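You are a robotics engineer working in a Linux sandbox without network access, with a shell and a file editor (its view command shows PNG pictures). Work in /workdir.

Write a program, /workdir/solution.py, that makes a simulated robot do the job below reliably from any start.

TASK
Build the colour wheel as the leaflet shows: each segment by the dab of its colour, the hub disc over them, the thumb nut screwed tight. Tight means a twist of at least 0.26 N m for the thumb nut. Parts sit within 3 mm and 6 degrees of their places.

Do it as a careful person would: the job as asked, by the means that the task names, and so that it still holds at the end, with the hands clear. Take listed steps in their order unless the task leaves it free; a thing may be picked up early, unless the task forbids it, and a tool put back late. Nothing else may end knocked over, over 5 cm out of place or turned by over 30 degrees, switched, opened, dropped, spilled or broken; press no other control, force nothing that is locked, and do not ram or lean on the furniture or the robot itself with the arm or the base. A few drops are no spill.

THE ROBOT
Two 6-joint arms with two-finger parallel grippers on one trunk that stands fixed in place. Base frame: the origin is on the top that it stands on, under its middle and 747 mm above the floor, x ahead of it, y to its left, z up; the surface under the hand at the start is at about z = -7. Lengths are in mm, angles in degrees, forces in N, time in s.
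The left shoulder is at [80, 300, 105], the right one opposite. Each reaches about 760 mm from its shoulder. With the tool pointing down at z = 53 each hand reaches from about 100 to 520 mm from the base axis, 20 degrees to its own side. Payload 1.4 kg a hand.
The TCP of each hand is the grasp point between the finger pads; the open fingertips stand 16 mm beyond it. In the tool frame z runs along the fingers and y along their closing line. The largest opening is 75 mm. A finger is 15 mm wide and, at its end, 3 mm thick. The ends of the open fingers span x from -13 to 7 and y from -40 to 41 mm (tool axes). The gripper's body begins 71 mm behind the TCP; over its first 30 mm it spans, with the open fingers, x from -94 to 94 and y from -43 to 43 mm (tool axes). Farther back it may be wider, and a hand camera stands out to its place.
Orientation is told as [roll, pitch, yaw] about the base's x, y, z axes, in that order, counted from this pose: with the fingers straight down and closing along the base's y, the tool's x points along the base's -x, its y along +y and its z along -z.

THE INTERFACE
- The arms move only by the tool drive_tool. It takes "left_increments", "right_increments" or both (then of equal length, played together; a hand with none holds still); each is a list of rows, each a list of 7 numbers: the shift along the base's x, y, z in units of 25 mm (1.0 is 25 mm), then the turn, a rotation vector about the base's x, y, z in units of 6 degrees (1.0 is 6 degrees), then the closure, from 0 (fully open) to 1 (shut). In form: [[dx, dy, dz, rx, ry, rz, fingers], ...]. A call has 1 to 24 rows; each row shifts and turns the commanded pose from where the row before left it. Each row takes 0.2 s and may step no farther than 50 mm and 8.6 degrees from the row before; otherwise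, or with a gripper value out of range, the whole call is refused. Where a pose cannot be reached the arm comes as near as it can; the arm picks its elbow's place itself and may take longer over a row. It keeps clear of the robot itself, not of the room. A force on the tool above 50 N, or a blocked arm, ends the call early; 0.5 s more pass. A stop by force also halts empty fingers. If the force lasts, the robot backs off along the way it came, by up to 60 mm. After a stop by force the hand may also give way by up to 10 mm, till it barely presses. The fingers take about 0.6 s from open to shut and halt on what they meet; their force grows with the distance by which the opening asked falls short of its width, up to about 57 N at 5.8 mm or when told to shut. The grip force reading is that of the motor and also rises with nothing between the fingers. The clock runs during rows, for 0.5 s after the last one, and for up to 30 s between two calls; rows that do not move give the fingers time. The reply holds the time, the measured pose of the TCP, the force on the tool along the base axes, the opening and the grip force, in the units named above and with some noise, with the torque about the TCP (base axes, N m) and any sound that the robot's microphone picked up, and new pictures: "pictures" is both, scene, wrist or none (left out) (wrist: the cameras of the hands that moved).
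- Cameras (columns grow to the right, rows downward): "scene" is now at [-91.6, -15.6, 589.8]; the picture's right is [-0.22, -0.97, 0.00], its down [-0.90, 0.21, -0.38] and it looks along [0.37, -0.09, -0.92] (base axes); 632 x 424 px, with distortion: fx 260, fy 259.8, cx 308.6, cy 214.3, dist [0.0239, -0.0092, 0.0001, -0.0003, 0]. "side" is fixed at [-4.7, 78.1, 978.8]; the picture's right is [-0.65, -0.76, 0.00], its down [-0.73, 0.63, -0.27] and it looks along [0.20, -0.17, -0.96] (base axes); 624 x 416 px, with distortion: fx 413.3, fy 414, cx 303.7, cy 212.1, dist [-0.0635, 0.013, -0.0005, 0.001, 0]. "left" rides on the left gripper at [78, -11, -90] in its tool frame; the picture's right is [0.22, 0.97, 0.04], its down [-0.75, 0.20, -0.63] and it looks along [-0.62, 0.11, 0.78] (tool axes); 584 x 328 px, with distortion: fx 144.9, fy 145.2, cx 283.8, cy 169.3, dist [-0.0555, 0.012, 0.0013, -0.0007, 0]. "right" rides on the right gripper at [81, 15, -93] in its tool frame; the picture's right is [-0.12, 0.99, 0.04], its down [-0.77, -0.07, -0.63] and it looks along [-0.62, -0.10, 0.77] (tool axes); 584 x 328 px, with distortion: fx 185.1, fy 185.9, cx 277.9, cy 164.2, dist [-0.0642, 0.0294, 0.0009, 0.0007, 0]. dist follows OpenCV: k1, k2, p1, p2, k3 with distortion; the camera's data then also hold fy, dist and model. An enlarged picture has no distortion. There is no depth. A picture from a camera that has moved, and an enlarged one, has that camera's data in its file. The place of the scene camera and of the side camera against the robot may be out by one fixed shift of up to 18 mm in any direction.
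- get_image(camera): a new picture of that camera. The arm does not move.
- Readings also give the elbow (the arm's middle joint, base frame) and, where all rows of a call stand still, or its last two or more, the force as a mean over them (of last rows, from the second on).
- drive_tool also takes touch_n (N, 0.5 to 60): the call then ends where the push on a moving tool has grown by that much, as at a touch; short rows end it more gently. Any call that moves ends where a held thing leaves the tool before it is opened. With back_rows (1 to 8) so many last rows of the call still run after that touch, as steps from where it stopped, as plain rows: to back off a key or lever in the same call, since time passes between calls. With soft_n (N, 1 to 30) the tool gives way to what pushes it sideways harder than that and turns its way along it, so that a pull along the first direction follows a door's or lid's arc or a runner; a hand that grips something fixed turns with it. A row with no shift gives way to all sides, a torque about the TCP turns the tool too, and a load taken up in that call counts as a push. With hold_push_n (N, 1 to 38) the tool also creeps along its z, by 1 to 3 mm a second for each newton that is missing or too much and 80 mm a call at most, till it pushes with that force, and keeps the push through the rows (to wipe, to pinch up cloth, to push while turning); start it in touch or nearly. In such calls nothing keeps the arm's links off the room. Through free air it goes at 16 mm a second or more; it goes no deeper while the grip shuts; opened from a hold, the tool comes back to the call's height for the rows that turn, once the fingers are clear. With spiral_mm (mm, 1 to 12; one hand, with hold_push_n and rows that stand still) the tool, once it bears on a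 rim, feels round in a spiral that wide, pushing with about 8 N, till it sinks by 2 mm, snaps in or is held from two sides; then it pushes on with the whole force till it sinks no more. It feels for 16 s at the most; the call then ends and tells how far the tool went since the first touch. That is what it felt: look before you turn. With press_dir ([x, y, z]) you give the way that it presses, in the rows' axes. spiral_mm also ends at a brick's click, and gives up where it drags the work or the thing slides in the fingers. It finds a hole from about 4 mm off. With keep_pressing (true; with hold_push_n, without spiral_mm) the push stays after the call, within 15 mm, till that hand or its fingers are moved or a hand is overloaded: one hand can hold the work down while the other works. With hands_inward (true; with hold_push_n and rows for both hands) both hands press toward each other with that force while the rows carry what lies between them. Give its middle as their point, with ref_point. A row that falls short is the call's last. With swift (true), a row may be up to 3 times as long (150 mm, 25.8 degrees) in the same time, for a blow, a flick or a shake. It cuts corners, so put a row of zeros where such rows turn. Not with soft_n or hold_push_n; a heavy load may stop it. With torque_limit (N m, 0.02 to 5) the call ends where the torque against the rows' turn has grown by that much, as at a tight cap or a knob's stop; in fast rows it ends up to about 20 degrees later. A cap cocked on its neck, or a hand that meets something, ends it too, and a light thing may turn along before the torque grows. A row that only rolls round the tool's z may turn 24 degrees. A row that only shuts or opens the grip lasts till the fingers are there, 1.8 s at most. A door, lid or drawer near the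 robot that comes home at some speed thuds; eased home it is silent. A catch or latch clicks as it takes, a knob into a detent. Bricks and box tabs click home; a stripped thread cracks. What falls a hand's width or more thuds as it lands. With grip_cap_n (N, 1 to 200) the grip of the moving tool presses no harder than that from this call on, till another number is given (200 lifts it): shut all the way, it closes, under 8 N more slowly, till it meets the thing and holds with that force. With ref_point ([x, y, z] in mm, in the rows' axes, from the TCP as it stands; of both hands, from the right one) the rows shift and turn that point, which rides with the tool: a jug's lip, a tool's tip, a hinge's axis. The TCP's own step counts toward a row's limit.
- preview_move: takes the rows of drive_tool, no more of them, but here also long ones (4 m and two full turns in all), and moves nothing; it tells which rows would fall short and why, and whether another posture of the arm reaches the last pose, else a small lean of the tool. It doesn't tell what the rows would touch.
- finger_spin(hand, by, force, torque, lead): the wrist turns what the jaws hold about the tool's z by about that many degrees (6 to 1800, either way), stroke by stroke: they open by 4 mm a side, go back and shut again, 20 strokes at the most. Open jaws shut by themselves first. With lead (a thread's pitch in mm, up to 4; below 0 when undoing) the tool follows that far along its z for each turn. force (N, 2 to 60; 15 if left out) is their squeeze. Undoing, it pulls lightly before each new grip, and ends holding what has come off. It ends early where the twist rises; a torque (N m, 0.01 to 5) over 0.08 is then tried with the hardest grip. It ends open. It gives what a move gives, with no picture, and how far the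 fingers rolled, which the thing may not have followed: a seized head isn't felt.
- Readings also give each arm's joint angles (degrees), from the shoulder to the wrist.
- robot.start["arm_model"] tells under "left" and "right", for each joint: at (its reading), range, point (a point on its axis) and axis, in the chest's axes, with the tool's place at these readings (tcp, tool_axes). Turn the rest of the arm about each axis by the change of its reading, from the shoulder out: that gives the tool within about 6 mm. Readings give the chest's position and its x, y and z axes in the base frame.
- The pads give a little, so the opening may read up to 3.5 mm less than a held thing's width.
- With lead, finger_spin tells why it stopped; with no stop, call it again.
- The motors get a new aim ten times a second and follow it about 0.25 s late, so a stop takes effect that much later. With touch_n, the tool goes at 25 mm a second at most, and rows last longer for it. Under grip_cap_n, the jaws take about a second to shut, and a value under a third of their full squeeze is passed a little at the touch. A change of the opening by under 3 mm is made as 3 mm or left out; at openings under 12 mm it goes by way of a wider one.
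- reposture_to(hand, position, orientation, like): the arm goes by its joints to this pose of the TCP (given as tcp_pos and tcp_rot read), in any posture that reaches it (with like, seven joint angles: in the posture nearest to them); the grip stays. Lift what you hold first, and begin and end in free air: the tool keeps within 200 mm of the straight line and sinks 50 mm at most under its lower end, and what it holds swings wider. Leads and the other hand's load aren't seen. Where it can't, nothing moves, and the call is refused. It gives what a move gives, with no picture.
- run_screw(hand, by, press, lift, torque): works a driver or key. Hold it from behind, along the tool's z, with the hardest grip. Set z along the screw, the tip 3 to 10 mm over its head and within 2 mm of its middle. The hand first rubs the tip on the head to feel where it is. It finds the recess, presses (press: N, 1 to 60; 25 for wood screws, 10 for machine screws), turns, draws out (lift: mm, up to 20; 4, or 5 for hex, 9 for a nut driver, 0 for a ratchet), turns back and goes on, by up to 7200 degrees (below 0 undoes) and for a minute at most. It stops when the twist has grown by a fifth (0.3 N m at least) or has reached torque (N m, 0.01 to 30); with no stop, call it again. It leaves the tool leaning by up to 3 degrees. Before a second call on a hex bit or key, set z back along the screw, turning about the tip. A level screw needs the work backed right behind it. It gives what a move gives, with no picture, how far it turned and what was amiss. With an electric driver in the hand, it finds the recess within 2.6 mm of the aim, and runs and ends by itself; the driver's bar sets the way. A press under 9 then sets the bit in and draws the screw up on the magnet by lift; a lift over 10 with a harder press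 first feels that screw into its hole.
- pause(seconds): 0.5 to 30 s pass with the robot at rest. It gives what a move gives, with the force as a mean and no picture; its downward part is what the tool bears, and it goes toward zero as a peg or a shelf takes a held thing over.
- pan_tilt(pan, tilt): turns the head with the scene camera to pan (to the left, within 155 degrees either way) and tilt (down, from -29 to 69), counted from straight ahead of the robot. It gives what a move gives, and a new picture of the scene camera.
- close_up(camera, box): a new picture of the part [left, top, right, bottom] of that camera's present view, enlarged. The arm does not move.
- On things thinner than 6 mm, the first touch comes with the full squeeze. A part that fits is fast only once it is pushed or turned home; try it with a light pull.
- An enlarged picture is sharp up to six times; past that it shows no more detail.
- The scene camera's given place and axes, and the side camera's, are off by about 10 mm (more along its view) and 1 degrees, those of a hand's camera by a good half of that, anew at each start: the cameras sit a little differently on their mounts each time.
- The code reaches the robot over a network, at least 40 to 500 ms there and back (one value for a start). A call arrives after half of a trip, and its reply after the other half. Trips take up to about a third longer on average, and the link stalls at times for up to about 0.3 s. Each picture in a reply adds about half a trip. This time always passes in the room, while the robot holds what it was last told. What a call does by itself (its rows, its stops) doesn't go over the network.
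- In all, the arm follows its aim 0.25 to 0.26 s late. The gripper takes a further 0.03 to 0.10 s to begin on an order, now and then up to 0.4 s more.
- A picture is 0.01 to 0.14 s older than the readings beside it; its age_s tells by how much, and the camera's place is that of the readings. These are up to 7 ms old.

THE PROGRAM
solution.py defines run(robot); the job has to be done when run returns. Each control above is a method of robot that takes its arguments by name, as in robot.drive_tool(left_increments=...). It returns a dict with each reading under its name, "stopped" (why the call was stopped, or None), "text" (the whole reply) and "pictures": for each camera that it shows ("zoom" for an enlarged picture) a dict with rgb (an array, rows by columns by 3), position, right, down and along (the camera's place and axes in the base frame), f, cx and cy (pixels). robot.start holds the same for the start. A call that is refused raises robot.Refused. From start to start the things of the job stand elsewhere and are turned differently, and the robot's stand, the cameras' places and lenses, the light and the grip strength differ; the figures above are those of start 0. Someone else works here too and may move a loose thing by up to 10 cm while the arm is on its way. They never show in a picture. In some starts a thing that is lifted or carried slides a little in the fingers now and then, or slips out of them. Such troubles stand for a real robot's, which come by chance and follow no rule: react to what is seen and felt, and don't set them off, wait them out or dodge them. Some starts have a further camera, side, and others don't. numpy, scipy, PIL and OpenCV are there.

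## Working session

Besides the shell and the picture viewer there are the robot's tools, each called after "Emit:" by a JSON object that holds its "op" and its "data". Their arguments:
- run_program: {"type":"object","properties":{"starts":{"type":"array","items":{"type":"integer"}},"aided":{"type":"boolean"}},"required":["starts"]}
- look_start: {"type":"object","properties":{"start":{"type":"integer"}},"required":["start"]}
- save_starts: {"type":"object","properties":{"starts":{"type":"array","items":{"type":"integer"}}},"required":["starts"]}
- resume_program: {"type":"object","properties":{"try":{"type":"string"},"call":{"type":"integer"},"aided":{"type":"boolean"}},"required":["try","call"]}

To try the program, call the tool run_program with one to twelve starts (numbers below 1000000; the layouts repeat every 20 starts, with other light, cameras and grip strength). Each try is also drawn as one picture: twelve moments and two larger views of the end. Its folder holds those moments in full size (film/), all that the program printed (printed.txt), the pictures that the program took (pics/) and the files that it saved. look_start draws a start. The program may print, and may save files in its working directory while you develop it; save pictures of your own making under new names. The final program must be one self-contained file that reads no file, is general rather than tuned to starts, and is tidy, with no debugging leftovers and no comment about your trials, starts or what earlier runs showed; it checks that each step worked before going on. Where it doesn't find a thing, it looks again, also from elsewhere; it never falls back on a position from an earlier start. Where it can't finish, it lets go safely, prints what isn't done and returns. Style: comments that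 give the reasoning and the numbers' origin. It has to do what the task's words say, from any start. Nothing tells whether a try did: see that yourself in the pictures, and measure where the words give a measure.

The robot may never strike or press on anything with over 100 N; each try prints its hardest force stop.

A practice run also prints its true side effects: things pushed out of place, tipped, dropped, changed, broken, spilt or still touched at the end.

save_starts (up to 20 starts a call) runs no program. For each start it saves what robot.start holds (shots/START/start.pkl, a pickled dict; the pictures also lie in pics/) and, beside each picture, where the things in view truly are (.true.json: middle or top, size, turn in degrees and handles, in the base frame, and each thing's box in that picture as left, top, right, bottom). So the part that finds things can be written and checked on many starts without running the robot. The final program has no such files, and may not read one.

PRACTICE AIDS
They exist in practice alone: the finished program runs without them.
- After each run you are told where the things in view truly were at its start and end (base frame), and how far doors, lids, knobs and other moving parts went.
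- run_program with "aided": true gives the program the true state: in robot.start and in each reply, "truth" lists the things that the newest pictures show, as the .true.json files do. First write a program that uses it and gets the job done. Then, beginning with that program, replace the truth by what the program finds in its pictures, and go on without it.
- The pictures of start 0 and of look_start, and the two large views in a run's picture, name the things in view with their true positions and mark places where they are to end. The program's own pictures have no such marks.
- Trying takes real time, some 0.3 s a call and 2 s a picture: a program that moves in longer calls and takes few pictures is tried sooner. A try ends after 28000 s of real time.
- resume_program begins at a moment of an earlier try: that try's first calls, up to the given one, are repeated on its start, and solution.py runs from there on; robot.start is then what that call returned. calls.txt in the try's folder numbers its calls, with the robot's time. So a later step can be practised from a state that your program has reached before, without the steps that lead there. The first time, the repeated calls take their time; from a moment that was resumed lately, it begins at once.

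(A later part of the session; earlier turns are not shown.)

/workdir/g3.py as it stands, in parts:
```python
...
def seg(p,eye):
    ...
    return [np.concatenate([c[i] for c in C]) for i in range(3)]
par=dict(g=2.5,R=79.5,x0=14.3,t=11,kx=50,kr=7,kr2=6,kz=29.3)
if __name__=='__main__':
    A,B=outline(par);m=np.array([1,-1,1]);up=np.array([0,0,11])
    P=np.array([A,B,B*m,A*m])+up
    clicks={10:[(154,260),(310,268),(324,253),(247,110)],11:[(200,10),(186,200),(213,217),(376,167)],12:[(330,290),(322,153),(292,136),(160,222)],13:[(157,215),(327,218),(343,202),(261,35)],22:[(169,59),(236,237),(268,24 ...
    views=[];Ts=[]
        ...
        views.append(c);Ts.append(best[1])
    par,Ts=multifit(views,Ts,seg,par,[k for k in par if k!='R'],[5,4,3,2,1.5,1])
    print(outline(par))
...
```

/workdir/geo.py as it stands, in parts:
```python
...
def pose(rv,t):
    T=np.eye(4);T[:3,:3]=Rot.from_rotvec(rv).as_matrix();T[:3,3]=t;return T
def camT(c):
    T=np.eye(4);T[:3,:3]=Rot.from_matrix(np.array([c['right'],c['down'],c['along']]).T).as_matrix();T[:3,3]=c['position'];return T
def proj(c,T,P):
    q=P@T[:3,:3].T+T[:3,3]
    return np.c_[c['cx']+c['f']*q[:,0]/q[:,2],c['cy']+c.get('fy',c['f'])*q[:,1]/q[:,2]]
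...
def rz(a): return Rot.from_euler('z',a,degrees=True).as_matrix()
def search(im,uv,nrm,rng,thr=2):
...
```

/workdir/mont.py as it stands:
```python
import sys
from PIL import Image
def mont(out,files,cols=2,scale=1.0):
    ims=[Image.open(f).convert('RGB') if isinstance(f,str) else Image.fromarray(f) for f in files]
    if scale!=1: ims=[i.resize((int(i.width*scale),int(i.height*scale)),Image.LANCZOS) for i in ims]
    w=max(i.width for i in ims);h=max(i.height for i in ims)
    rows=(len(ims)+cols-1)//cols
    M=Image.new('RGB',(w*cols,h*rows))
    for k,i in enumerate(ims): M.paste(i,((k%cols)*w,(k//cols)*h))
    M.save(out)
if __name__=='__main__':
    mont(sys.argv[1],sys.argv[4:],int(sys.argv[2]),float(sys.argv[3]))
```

View /tmp/a.png

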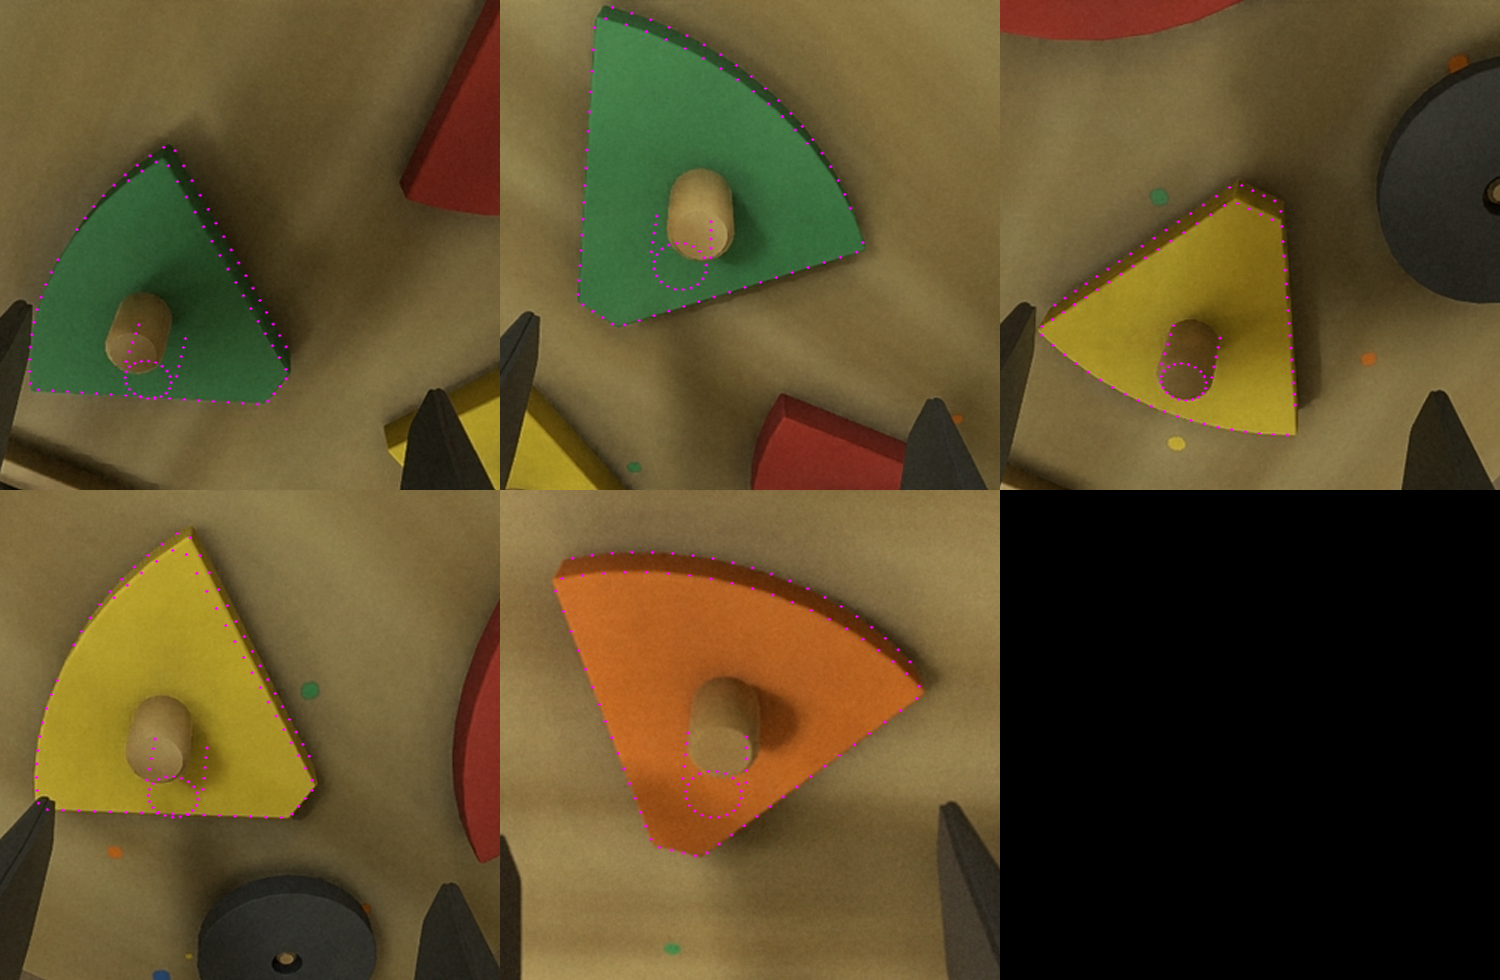

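```bash
cd /workdir; sed -i 's/par=dict(g=2.5,R=79.5,x0=14.3,t=11,kx=50,kr=7,kr2=6,kz=29.3)/par=dict(g=1.9,R=79.5,x0=14.0,t=12,kx=53,kr=7,kr2=5.7,kz=29.3)/; s/up=np.array(\[0,0,11\])/up=np.array([0,0,12])/; s/13:\[(157,215),(327,218),(343,202),(261,35)\]/13:[(157,215),(327,218),(341,202),(260,35)]/; s/\[5,4,3,2,1.5,1\]/[3,3,3,2,2,1.5,1]/' g3.py; python3 g3.py
cat > g4.py <<'E'
from geo import *
import json
from PIL import Image
from g3 import seg,V,outline
sp=pickle.load(open('/tmp/g3.pkl','rb'))
idx,Ts,par=pickle.load(open('/tmp/g2.pkl','rb'))
# nominal units: frame 200
Ts=[pose(Rot.from_matrix(T[:3,:3]).as_rotvec(),T[:3,3]/.99) for T in Ts]
th={t['name']:t for t in json.load(open('shots/0/pics/000_scene.true.json'))['things']}
out=[]
for n,vs in (('green segment',[1,4]),('purple segment',[1,2]),('yellow segment',[1,3]),('orange segment',[4])):
    t=th[n];c0=rz(-4)@(np.array(t['centre'])-[238,-54,0]);a=t['yaw']+90-4
    x=np.array([c0[0],c0[1],a,1.0])
    def TT(x):
        T=np.eye(4);T[:3,:3]=rz(x[2])*x[3];T[:3,3]=np.array([x[0],x[1],-25.5])-T[:3,:3]@[47,0,0];return T
    for rng in (4,3,2,1.5,1):
        obs=[]
        for j in vs:
            c=V[idx[j]];T=Ts[j]@TT(x);P,D,v=seg(sp,np.linalg.inv(T)[:3,3]);uv=proj(c,T,P);d=proj(c,T,P+.01*D)-uv;nn=np.c_[d[:,1],-d[:,0]];nn/=np.linalg.norm(nn,axis=1)[:,None]
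            m,ok=search(cv2.GaussianBlur(c['rgb'].astype(np.float32),(0,0),.7),uv,nn,rng);ok&=v;obs.append((c,Ts[j],P[ok],m[ok],nn[ok]))
        r=least_squares(lambda x:np.concatenate([((proj(c,T@TT(x),P)-m)*nn).sum(1) for c,T,P,m,nn in obs]),x,loss='cauchy',f_scale=max(.3,rng/5),x_scale=[1,1,1,.02]);x=r.x
    print(n,x,c0,a,np.median(abs(r.fun)))
E
python3 g4.py
```

```text
0.16079829846705646 {'g': 1.84, 'R': 79.5, 'x0': 13.96, 't': 11.21, 'kx': 54.42, 'kr': 6.94, 'kr2': 5.46, 'kz': 29.2}
(array([69.7522258 , 38.14284986,  0.        ]), array([13.96000594,  5.93119671,  0.        ]))
[190.2  87.4  13.8] [-2.4  3.9] -179.0639775430735
[196.8 102.1  15.1] [-3.3  4.2] -179.16409693424688
[299.3 121.9  12.7] [-3.4  2.4] -81.75489766962808
[302.4 137.2  17.4] [6.5 2.6] -78.8331847853998
[ 206.  -251.6   13.4] [0.6 1.6] 166.1624616040057
green segment [-35.13993126 177.77456566 176.40795595   0.99435345] [-33.88983283 174.78981444  28.        ] 176.0 0.19970817855798004
purple segment [  87.87885174 -159.02857857  169.99332654    0.99630756] [  86.30024181 -156.40098549   28.        ] 170.0 0.12919733652827597
yellow segment [ 71.67799846 198.05571695 -85.98968561   0.99802156] [ 70.81244561 195.53669105  28.        ] -86.0 0.14796433064299203
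orange segment [ -46.86948807 -192.90466759  164.44438165    0.99556182] [ -46.31285662 -189.23033402   28.        ] 164.0 0.12286433549763504
```

```bash
cd /workdir; cat > g5.py <<'E'
from geo import *
st,L=pickle.load(open('runs/005_start0/log.pkl','rb'))
DOWN=np.diag([-1.,1,-1])
class K:
    def __init__(s,st,n):
        m=st['arm_model'][n];J=[0,1,3,4,5,6]
        s.at=np.array(m['at'])[J];s.p=np.array(m['point'])[J]+st['chest position'];s.a=np.array(m['axis'])[J]
        s.T=np.eye(4);s.T[:3,:3]=Rot.from_matrix(np.array(m['tool_axes']).T).as_matrix();s.T[:3,3]=np.array(m['tcp'])+st['chest position']
    def fk(s,q):
        T=np.eye(4)
        for a,p,d in zip(s.a,s.p,np.radians(q-s.at)):
            E=pose(a*d,[0,0,0]);E[:3,3]=p-E[:3,:3]@p;T=T@E
        return T@s.T
    def ik(s,T,q):
        def r(q):
            F=s.fk(q);return np.r_[F[:3,3]-T[:3,3],Rot.from_matrix(F[:3,:3]@T[:3,:3].T).as_rotvec()*200]
        return least_squares(r,q).x
def P(p,rpy):
    T=np.eye(4);T[:3,:3]=Rot.from_euler('xyz',rpy,degrees=True).as_matrix()@DOWN;T[:3,3]=p;return T
if __name__=='__main__':
  k=K(st,'left');np.set_printoptions(precision=2,suppress=True,linewidth=200);qp=0
  for l in L[:75]:
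    if 'p' in l and l['hand']=='left':
        r=l['r'];q=np.delete(r['left_joint angles'],2);T=P(r['left_tcp_pos'],r['left_tcp_rot'])
        qa=k.ik(T,q);qc=k.ik(P(l['p'],l['rpy']),q)
        if l['tag']!='dither':print(l['tag'][:4],(k.fk(q)-T)[:3,3] if l['tag']=='view' else '','dcmd',(qc-qp)[:4],'err',(qa-qc)[:4])
        qp=qc
E
python3 g5.py
cat > g6.py <<'E'
from geo import *
from g3 import V
def crop(i,x,y,w,k): return cv2.resize(V[i]['rgb'][y:y+w,x:x+w],None,fx=k,fy=k,interpolation=cv2.INTER_CUBIC)
ims=[crop(23,150,85,160,3),crop(21,205,90,160,3),crop(12,380,25,192,2.5),crop(16,90,70,120,4),crop(19,240,100,160,3),crop(20,255,110,120,4)]
ims=[(255*(i/255.)**.7).astype(np.uint8) for i in ims]
mont('/tmp/a.png',ims,3)
E
python3 g6.py
```

```text
  dcmd [ 19.4    6.4  101.27  72.33] err [-0.06  0.14  0.04  0.32]
view [-0.07  0.02 -0.11] dcmd [ 43.58  33.53 -43.74  10.21] err [-0.01 -0.32  0.13 -0.22]
view [-0.25 -0.01  0.12] dcmd [-12.13  -2.91   5.95  -3.04] err [0.12 0.24 0.25 0.23]
view [-0.15  0.25  0.4 ] dcmd [22.67 -5.85  9.28 -3.43] err [-0.   -0.01  0.64 -0.13]
view [-0.3  -0.29  0.41] dcmd [-14.05  -8.35  12.32  -3.97] err [0.17 0.07 0.33 0.2 ]
view [ 0.04  0.13 -0.05] dcmd [17.35 -0.58  0.82 -0.23] err [0.17 0.09 0.24 0.27]
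  dcmd [-14.44  14.93 -22.65   7.72] err [ 0.15 -0.57  0.51 -0.24]
zero  dcmd [0. 0. 0. 0.] err [ 0.15 -0.57  0.51 -0.24]
zero  dcmd [0. 0. 0. 0.] err [ 0.15 -0.57  0.51 -0.24]
zero  dcmd [0. 0. 0. 0.] err [ 0.15 -0.57  0.51 -0.24]
step  dcmd [-0.06  0.07 -0.11  0.04] err [ 0.08 -0.33  0.18 -0.05]
step  dcmd [-0.06  0.07 -0.11  0.04] err [ 0.14 -0.45  0.38 -0.24]
step  dcmd [-0.06  0.07 -0.11  0.04] err [ 0.19 -0.42  0.33 -0.11]
step  dcmd [-0.06  0.07 -0.11  0.04] err [ 0.14 -0.45  0.31  0.04]
step  dcmd [-0.06  0.07 -0.11  0.04] err [ 0.17 -0.59  0.5  -0.11]
step  dcmd [-0.06  0.07 -0.11  0.04] err [ 0.12 -0.57  0.63 -0.15]
step  dcmd [ 0.06 -0.07  0.11 -0.04] err [ 0.12 -0.54  0.44 -0.1 ]
step  dcmd [ 0.06 -0.07  0.11 -0.04] err [ 0.07 -0.45  0.29 -0.04]
step  dcmd [ 0.06 -0.07  0.11 -0.04] err [ 0.07 -0.32  0.11  0.02]
step  dcmd [ 0.06 -0.07  0.11 -0.04] err [ 0.02 -0.27  0.04  0.03]
step  dcmd [ 0.06 -0.07  0.11 -0.04] err [ 0.14 -0.14 -0.17  0.21]
step  dcmd [ 0.06 -0.07  0.11 -0.04] err [-0.06 -0.14 -0.17  0.11]
step  dcmd [-0.03 -0.13  0.21 -0.08] err [ 0.03 -0.01 -0.01  0.23]
step  dcmd [-0.03 -0.13  0.2  -0.08] err [ 0.05  0.09 -0.15  0.27]
step  dcmd [-0.03 -0.13  0.2  -0.08] err [ 0.02 -0.07  0.6  -0.23]
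step  dcmd [-0.03 -0.12  0.2  -0.08] err [0.05 0.13 0.4  0.07]
step  dcmd [-0.03 -0.12  0.2  -0.08] err [0.02 0.22 0.28 0.1 ]
step  dcmd [-0.03 -0.12  0.2  -0.08] err [0.11 0.12 0.4  0.09]
step  dcmd [ 0.03  0.12 -0.2   0.08] err [ 0.08 -0.07  0.72 -0.05]
step  dcmd [ 0.03  0.12 -0.2   0.08] err [ 0.06 -0.17  0.89 -0.12]
step  dcmd [ 0.03  0.12 -0.2   0.08] err [ 0.08 -0.24  0.96 -0.12]
step  dcmd [ 0.03  0.13 -0.2   0.08] err [ 0.05 -0.37  1.16 -0.19]
step  dcmd [ 0.03  0.13 -0.2   0.08] err [-0.05 -0.48  0.91 -0.33]
step  dcmd [ 0.03  0.13 -0.21  0.08] err [ 0.02 -0.6   1.04 -0.44]
step  dcmd [ 0.    0.01 -0.13  0.12] err [-0.01 -0.58  0.81 -0.33]
step  dcmd [ 0.    0.01 -0.13  0.12] err [-0.04 -0.66  1.04 -0.58]
step  dcmd [-0.    0.01 -0.13  0.12] err [ 0.01 -0.55  0.53 -0.38]
step  dcmd [-0.    0.01 -0.13  0.12] err [-0.   -0.54  0.64 -0.49]
step  dcmd [-0.    0.01 -0.13  0.12] err [ 0.03 -0.54  0.56 -0.42]
step  dcmd [ 0.    0.01 -0.13  0.12] err [ 0.   -0.65  0.8  -0.56]
step  dcmd [ 0.   -0.01  0.13 -0.12] err [ 0.03 -0.6   0.64 -0.44]
step  dcmd [-0.   -0.01  0.13 -0.12] err [ 0.03 -0.59  0.51 -0.32]
step  dcmd [ 0.   -0.01  0.13 -0.12] err [ 0.04 -0.53  0.32 -0.19]
step  dcmd [ 0.   -0.01  0.13 -0.12] err [ 0.04 -0.52  0.19 -0.07]
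step  dcmd [-0.   -0.01  0.13 -0.12] err [ 0.04 -0.53  0.23  0.01]
step  dcmd [ 0.   -0.01  0.13 -0.12] err [ 0.03 -0.41  0.24  0.17]
gree  dcmd [ -5.92 -37.3   51.53 -14.24] err [ 0.1  -0.33 -0.19  1.  ]
gree  dcmd [-13.39  -7.45   6.93   0.52] err [-0.17 -0.03 -0.25  0.32]
yell  dcmd [ -5.25  18.16 -18.69   0.54] err [-0.09 -0.59  0.44 -0.12]
yell  dcmd [-12.2   -2.97   3.48  -0.51] err [-0.19 -0.32  0.24  0.44]
hub   dcmd [-1.21  2.62 -3.06  0.44] err [-0.01 -0.13  0.12  0.44]
```

View /tmp/a.png

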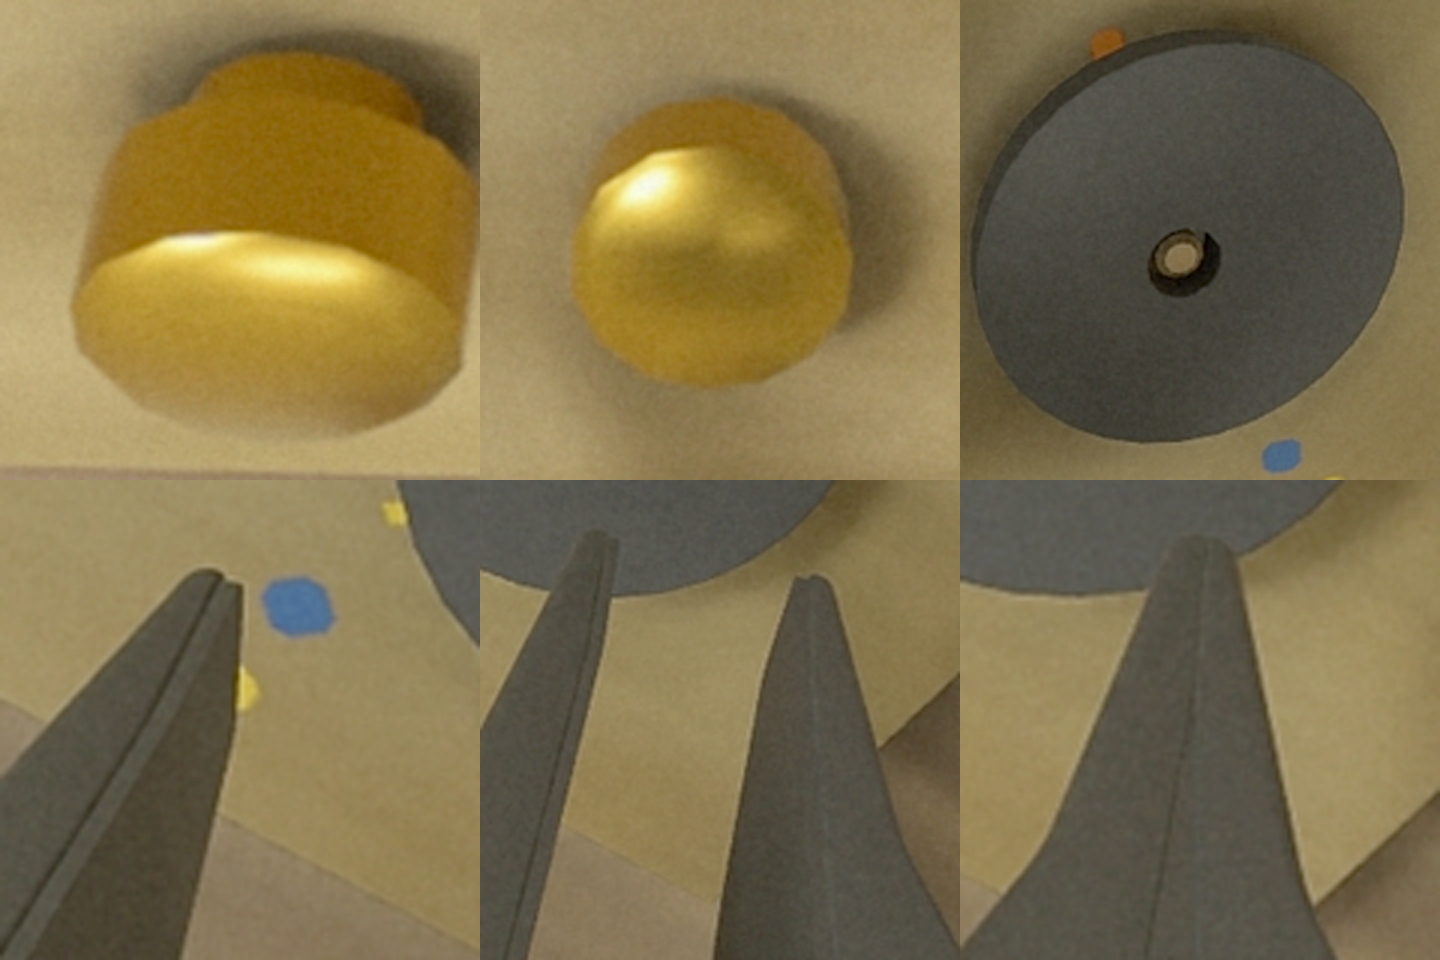

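```bash
cd /workdir; cat > g7.py <<'E'
from g5 import *
k=K(st,'left');q=k.at
for r in (12,13,14,15):
    q=k.ik(P(np.array(st['left_tcp_pos'])+[5*r,0,0],st['left_tcp_rot']),q);print(r,q.round(1))
import pickle
np.set_printoptions(precision=2,suppress=True,linewidth=200)
for s in range(20):
    d=pickle.load(open(f'shots/{s}/start.pkl','rb'));o=[]
    for n in ('left','right'):
        M=np.linalg.inv(P(d[n+'_tcp_pos'],d[n+'_tcp_rot']))@camT(d['pictures'][n]);o+=[M[:3,3].round(0),M[:3,2],d['pictures'][n]['f']]
    print(s,*o)
E
python3 g7.py
```

```text
12 [ 0.4 42.2 52.2 86.  89.6  0.4]
13 [ 0.3 44.  49.1 87.3 89.6  0.3]
14 [ 0.3 45.9 45.8 88.8 89.6  0.3]
15 [ 0.3 48.  42.  90.4 89.6  0.3]
0 [ 79. -11. -92.] [-0.62  0.11  0.78] 144.9 [ 82.  14. -94.] [-0.62 -0.1   0.78] 185.1
1 [ 84. -11. -92.] [-0.59  0.16  0.79] 156.7 [ 80.  19. -88.] [-0.62 -0.1   0.78] 138.3
2 [ 76. -19. -89.] [-0.61  0.18  0.78] 169.6 [ 76.  18. -91.] [-0.68 -0.18  0.71] 140.8
3 [ 83. -15. -94.] [-0.59  0.12  0.8 ] 156.8 [ 82.  17. -93.] [-0.59 -0.17  0.79] 131.7
4 [ 80. -18. -93.] [-0.64  0.17  0.75] 249.3 [ 80.  16. -90.] [-0.59 -0.11  0.8 ] 214.1
5 [ 78. -10. -92.] [-0.62  0.08  0.78] 242.1 [ 88.  11. -93.] [-0.61 -0.1   0.78] 169.2
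6 [ 83. -14. -91.] [-0.7   0.09  0.71] 140.6 [ 83.  22. -86.] [-0.65 -0.16  0.74] 138.3
7 [ 82. -12. -93.] [-0.64  0.1   0.76] 159.8 [ 82.  13. -92.] [-0.68 -0.19  0.71] 179.5
8 [ 80. -10. -91.] [-0.58  0.18  0.8 ] 212.2 [ 79.  10. -92.] [-0.64 -0.19  0.74] 180.7
9 [ 78. -20. -89.] [-0.68  0.12  0.73] 147.1 [ 81.  15. -90.] [-0.68 -0.11  0.73] 173.4
10 [ 85. -13. -93.] [-0.66  0.13  0.74] 148.1 [ 81.  16. -90.] [-0.61 -0.19  0.77] 141.6
11 [ 79. -11. -91.] [-0.61  0.06  0.79] 173.6 [ 83.  15. -88.] [-0.65 -0.17  0.74] 132.2
12 [ 77. -22. -91.] [-0.65  0.17  0.74] 161.0 [ 83.  11. -93.] [-0.61 -0.18  0.77] 178.9
13 [ 79. -16. -92.] [-0.68  0.12  0.73] 130.0 [ 86.   9. -90.] [-0.6  -0.11  0.8 ] 139.4
14 [ 77. -17. -91.] [-0.6   0.1   0.79] 158.2 [ 78.   9. -90.] [-0.6  -0.2   0.78] 179.9
15 [ 72. -21. -89.] [-0.68  0.09  0.73] 184.2 [ 84.  17. -92.] [-0.6  -0.08  0.8 ] 226.7
16 [ 79. -23. -95.] [-0.61  0.07  0.79] 164.1 [ 78.  20. -93.] [-0.59 -0.06  0.81] 238.4
17 [ 87. -12. -94.] [-0.65  0.16  0.74] 145.9 [ 85.  18. -93.] [-0.59 -0.17  0.79] 178.2
18 [ 84. -11. -94.] [-0.62  0.14  0.77] 157.7 [ 76.  16. -89.] [-0.64 -0.14  0.76] 143.3
19 [ 79. -10. -94.] [-0.63  0.16  0.76] 120.8 [ 81.   9. -91.] [-0.64 -0.12  0.75] 228.9
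```

```bash
cd /workdir; cat > solution.py <<'E'
import numpy as np, pickle, time
from scipy.spatial.transform import Rotation as Rot
from scipy.optimize import least_squares
LOG=[]
DOWN=np.diag([-1.,1,-1])
def pose(rv,t):
    T=np.eye(4);T[:3,:3]=Rot.from_rotvec(rv).as_matrix();T[:3,3]=t;return T
def camT(c):
    T=np.eye(4);T[:3,:3]=Rot.from_matrix(np.array([c['right'],c['down'],c['along']]).T).as_matrix();T[:3,3]=c['position'];return T
def P(p,rpy):
    T=np.eye(4);T[:3,:3]=Rot.from_euler('xyz',rpy,degrees=True).as_matrix()@DOWN;T[:3,3]=p;return T
class H:
    def __init__(s,robot,n):
        s.r=robot;s.n=n;st=robot.start;s.last=st;s.g=0
        m=st['arm_model'][n];J=[0,1,3,4,5,6]
        s.at=np.array(m['at'])[J];s.p=np.array(m['point'])[J]+st['chest position'];s.a=np.array(m['axis'])[J]
        s.T=np.eye(4);s.T[:3,:3]=Rot.from_matrix(np.array(m['tool_axes']).T).as_matrix();s.T[:3,3]=np.array(m['tcp'])+st['chest position']
        s.cmd=s.T.copy();s.q=s.at.copy();s.c=st['pictures'][n];s.M=np.linalg.inv(s.read())@camT(s.c)
    def read(s): return P(s.last[s.n+'_tcp_pos'],s.last[s.n+'_tcp_rot'])
    def fk(s,q):
        T=np.eye(4)
        for a,p,d in zip(s.a,s.p,np.radians(q-s.at)):
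            E=pose(a*d,[0,0,0]);E[:3,3]=p-E[:3,:3]@p;T=T@E
        return T@s.T
    def ik(s,T,q):
        def r(q):
            F=s.fk(q);return np.r_[F[:3,3]-T[:3,3],Rot.from_matrix(F[:3,:3]@T[:3,:3].T).as_rotvec()*20]
        lo=np.array([-140,-80,28,-80,10,-110]);hi=np.array([170,110,170,84,170,110])
        return least_squares(r,np.clip(q,lo+.01,hi-.01),bounds=(lo,hi)).x
    def go(s,T,g=None,still=1,tag='',**kw):
        if g is not None:s.g=g
        q0=s.q;A=s.cmd
        yaw=np.degrees(np.arctan2(-T[1,0],-T[0,0]));az=np.degrees(np.arctan2(T[1,3]-s.p[0,1],T[0,3]-60));sg=s.a[0,2]
        q1=s.ik(T,np.array([az*sg,20,85,75,90,-sg*((yaw-az+180)%360-180)]));B=s.fk(q1)
        n=int(max(1,np.ceil(np.linalg.norm(B[:3,3]-A[:3,3])/30),np.ceil((abs(q1-q0)[5]+abs(q1-q0)[0]*.7+10)/7.5)))
        rows=[];prev=A
        for i in range(1,n+1):
            q=q0+(q1-q0)*i/n;W=s.fk(q);W[:3,3]=A[:3,3]+(B[:3,3]-A[:3,3])*i/n;W=s.fk(s.ik(W,q))
            d=W[:3,3]-prev[:3,3];w=Rot.from_matrix(W[:3,:3]@prev[:3,:3].T).as_rotvec(degrees=True);k=int(np.linalg.norm(w)/8.4)+1
            rows+=[[float(x) for x in [*(d/25/k),*(w/6/k),s.g]]]*k;prev=W
        rows+=[[0]*6+[s.g]]*still;s.cmd=prev;s.q=q1
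        while rows:
            r=s.r.drive_tool(**{s.n+'_increments':rows[:24]},**(kw if len(rows)<=24 else {}));rows=rows[24:];s.last=r
            if r['stopped'] or any('reach' in k for k in r): print(r['text'])
        LOG.append(dict(hand=s.n,tag=tag,cmd=s.cmd,r=r,last=r))
    def zoom(s,Q,rad,tag):
        c=s.c;q=(np.linalg.inv(s.read()@s.M)@[*Q,1])
        u=c['cx']+c['f']*q[0]/q[2];v=c['cy']+c['f']*q[1]/q[2];h=c['f']*rad/q[2]
        r=s.r.close_up(camera=s.n,box=[int(max(0,u-h)),int(max(0,v-h)),int(min(584,u+h)),int(min(328,v+h))])
        LOG.append(dict(hand=s.n,tag=tag,r=r,last=s.last))
def aim(h,p,j6,lean=(0,0)):
    az=np.degrees(np.arctan2(p[1]-h.p[0,1],p[0]-60))
    T=P(p,[lean[0],lean[1],az+j6]);return T
def run(robot):
    T={t['name']:t for t in robot.start['truth']}
    F=np.array(T['colour wheel frame']['centre']);z0=T['colour wheel frame']['foot_top_z'][0]
    A={n:H(robot,n) for n in ('left','right')};rng=np.random.default_rng(int(F[0]))
    for n,h in A.items():
        sg=1 if n=='left' else -1
        h.park=aim(h,[250,sg*440,200],0,(0,-10));h.go(h.park)
    r=robot.pan_tilt(pan=0,tilt=60);LOG.append(dict(hand='scene',tag='scene',r=r));c=r['pictures']['scene']
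    for dy in (200,0,-200):
        q=np.linalg.inv(camT(c))@[F[0]+25*(dy!=0),F[1]+dy,z0,1];u=c['cx']+c['f']*q[0]/q[2];v=c['cy']+c['f']*q[1]/q[2];h=c['f']*150/q[2]
        LOG.append(dict(hand='scene',tag='scene%d'%dy,r=robot.close_up(camera='scene',box=[int(u-h),int(v-h),int(u+h),int(v+h)])))
    for n,h in A.items():
        sg=1 if n=='left' else -1
        for j6 in (0,50,100,-50,-100,0):
            h.go(aim(h,[F[0]+rng.uniform(-25,25),F[1]+rng.uniform(-25,25),z0+95+rng.uniform(0,30)],j6,rng.uniform(-10,10,2)),tag='view')
            h.zoom(F,125,'frame')
        h.go(aim(h,[F[0],F[1]+sg*25,z0+95],0),pictures='wrist',tag='fingfull')
        h.zoom(F,125,'frame')
        for g in (0,.8,1):
            h.go(h.cmd,g=g,still=4);h.zoom(h.read()[:3,3],55,'fing')
        h.g=0
        ps=[t for k,t in T.items() if ('segment' in k or k in('hub disc','thumb nut')) and (t['centre'][1]-F[1])*sg>0]
        for t in ps:
            c=np.array(t['centre'])
            h.go(aim(h,[c[0],c[1],z0+75],rng.uniform(-90,90)),tag=t['name']);h.zoom(c,90,t['name'])
        h.go(aim(h,[c[0],c[1],z0+150],0));h.go(h.park)
    pickle.dump((robot.start,LOG),open('log.pkl','wb'))
E
```

```text
(no output)
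```

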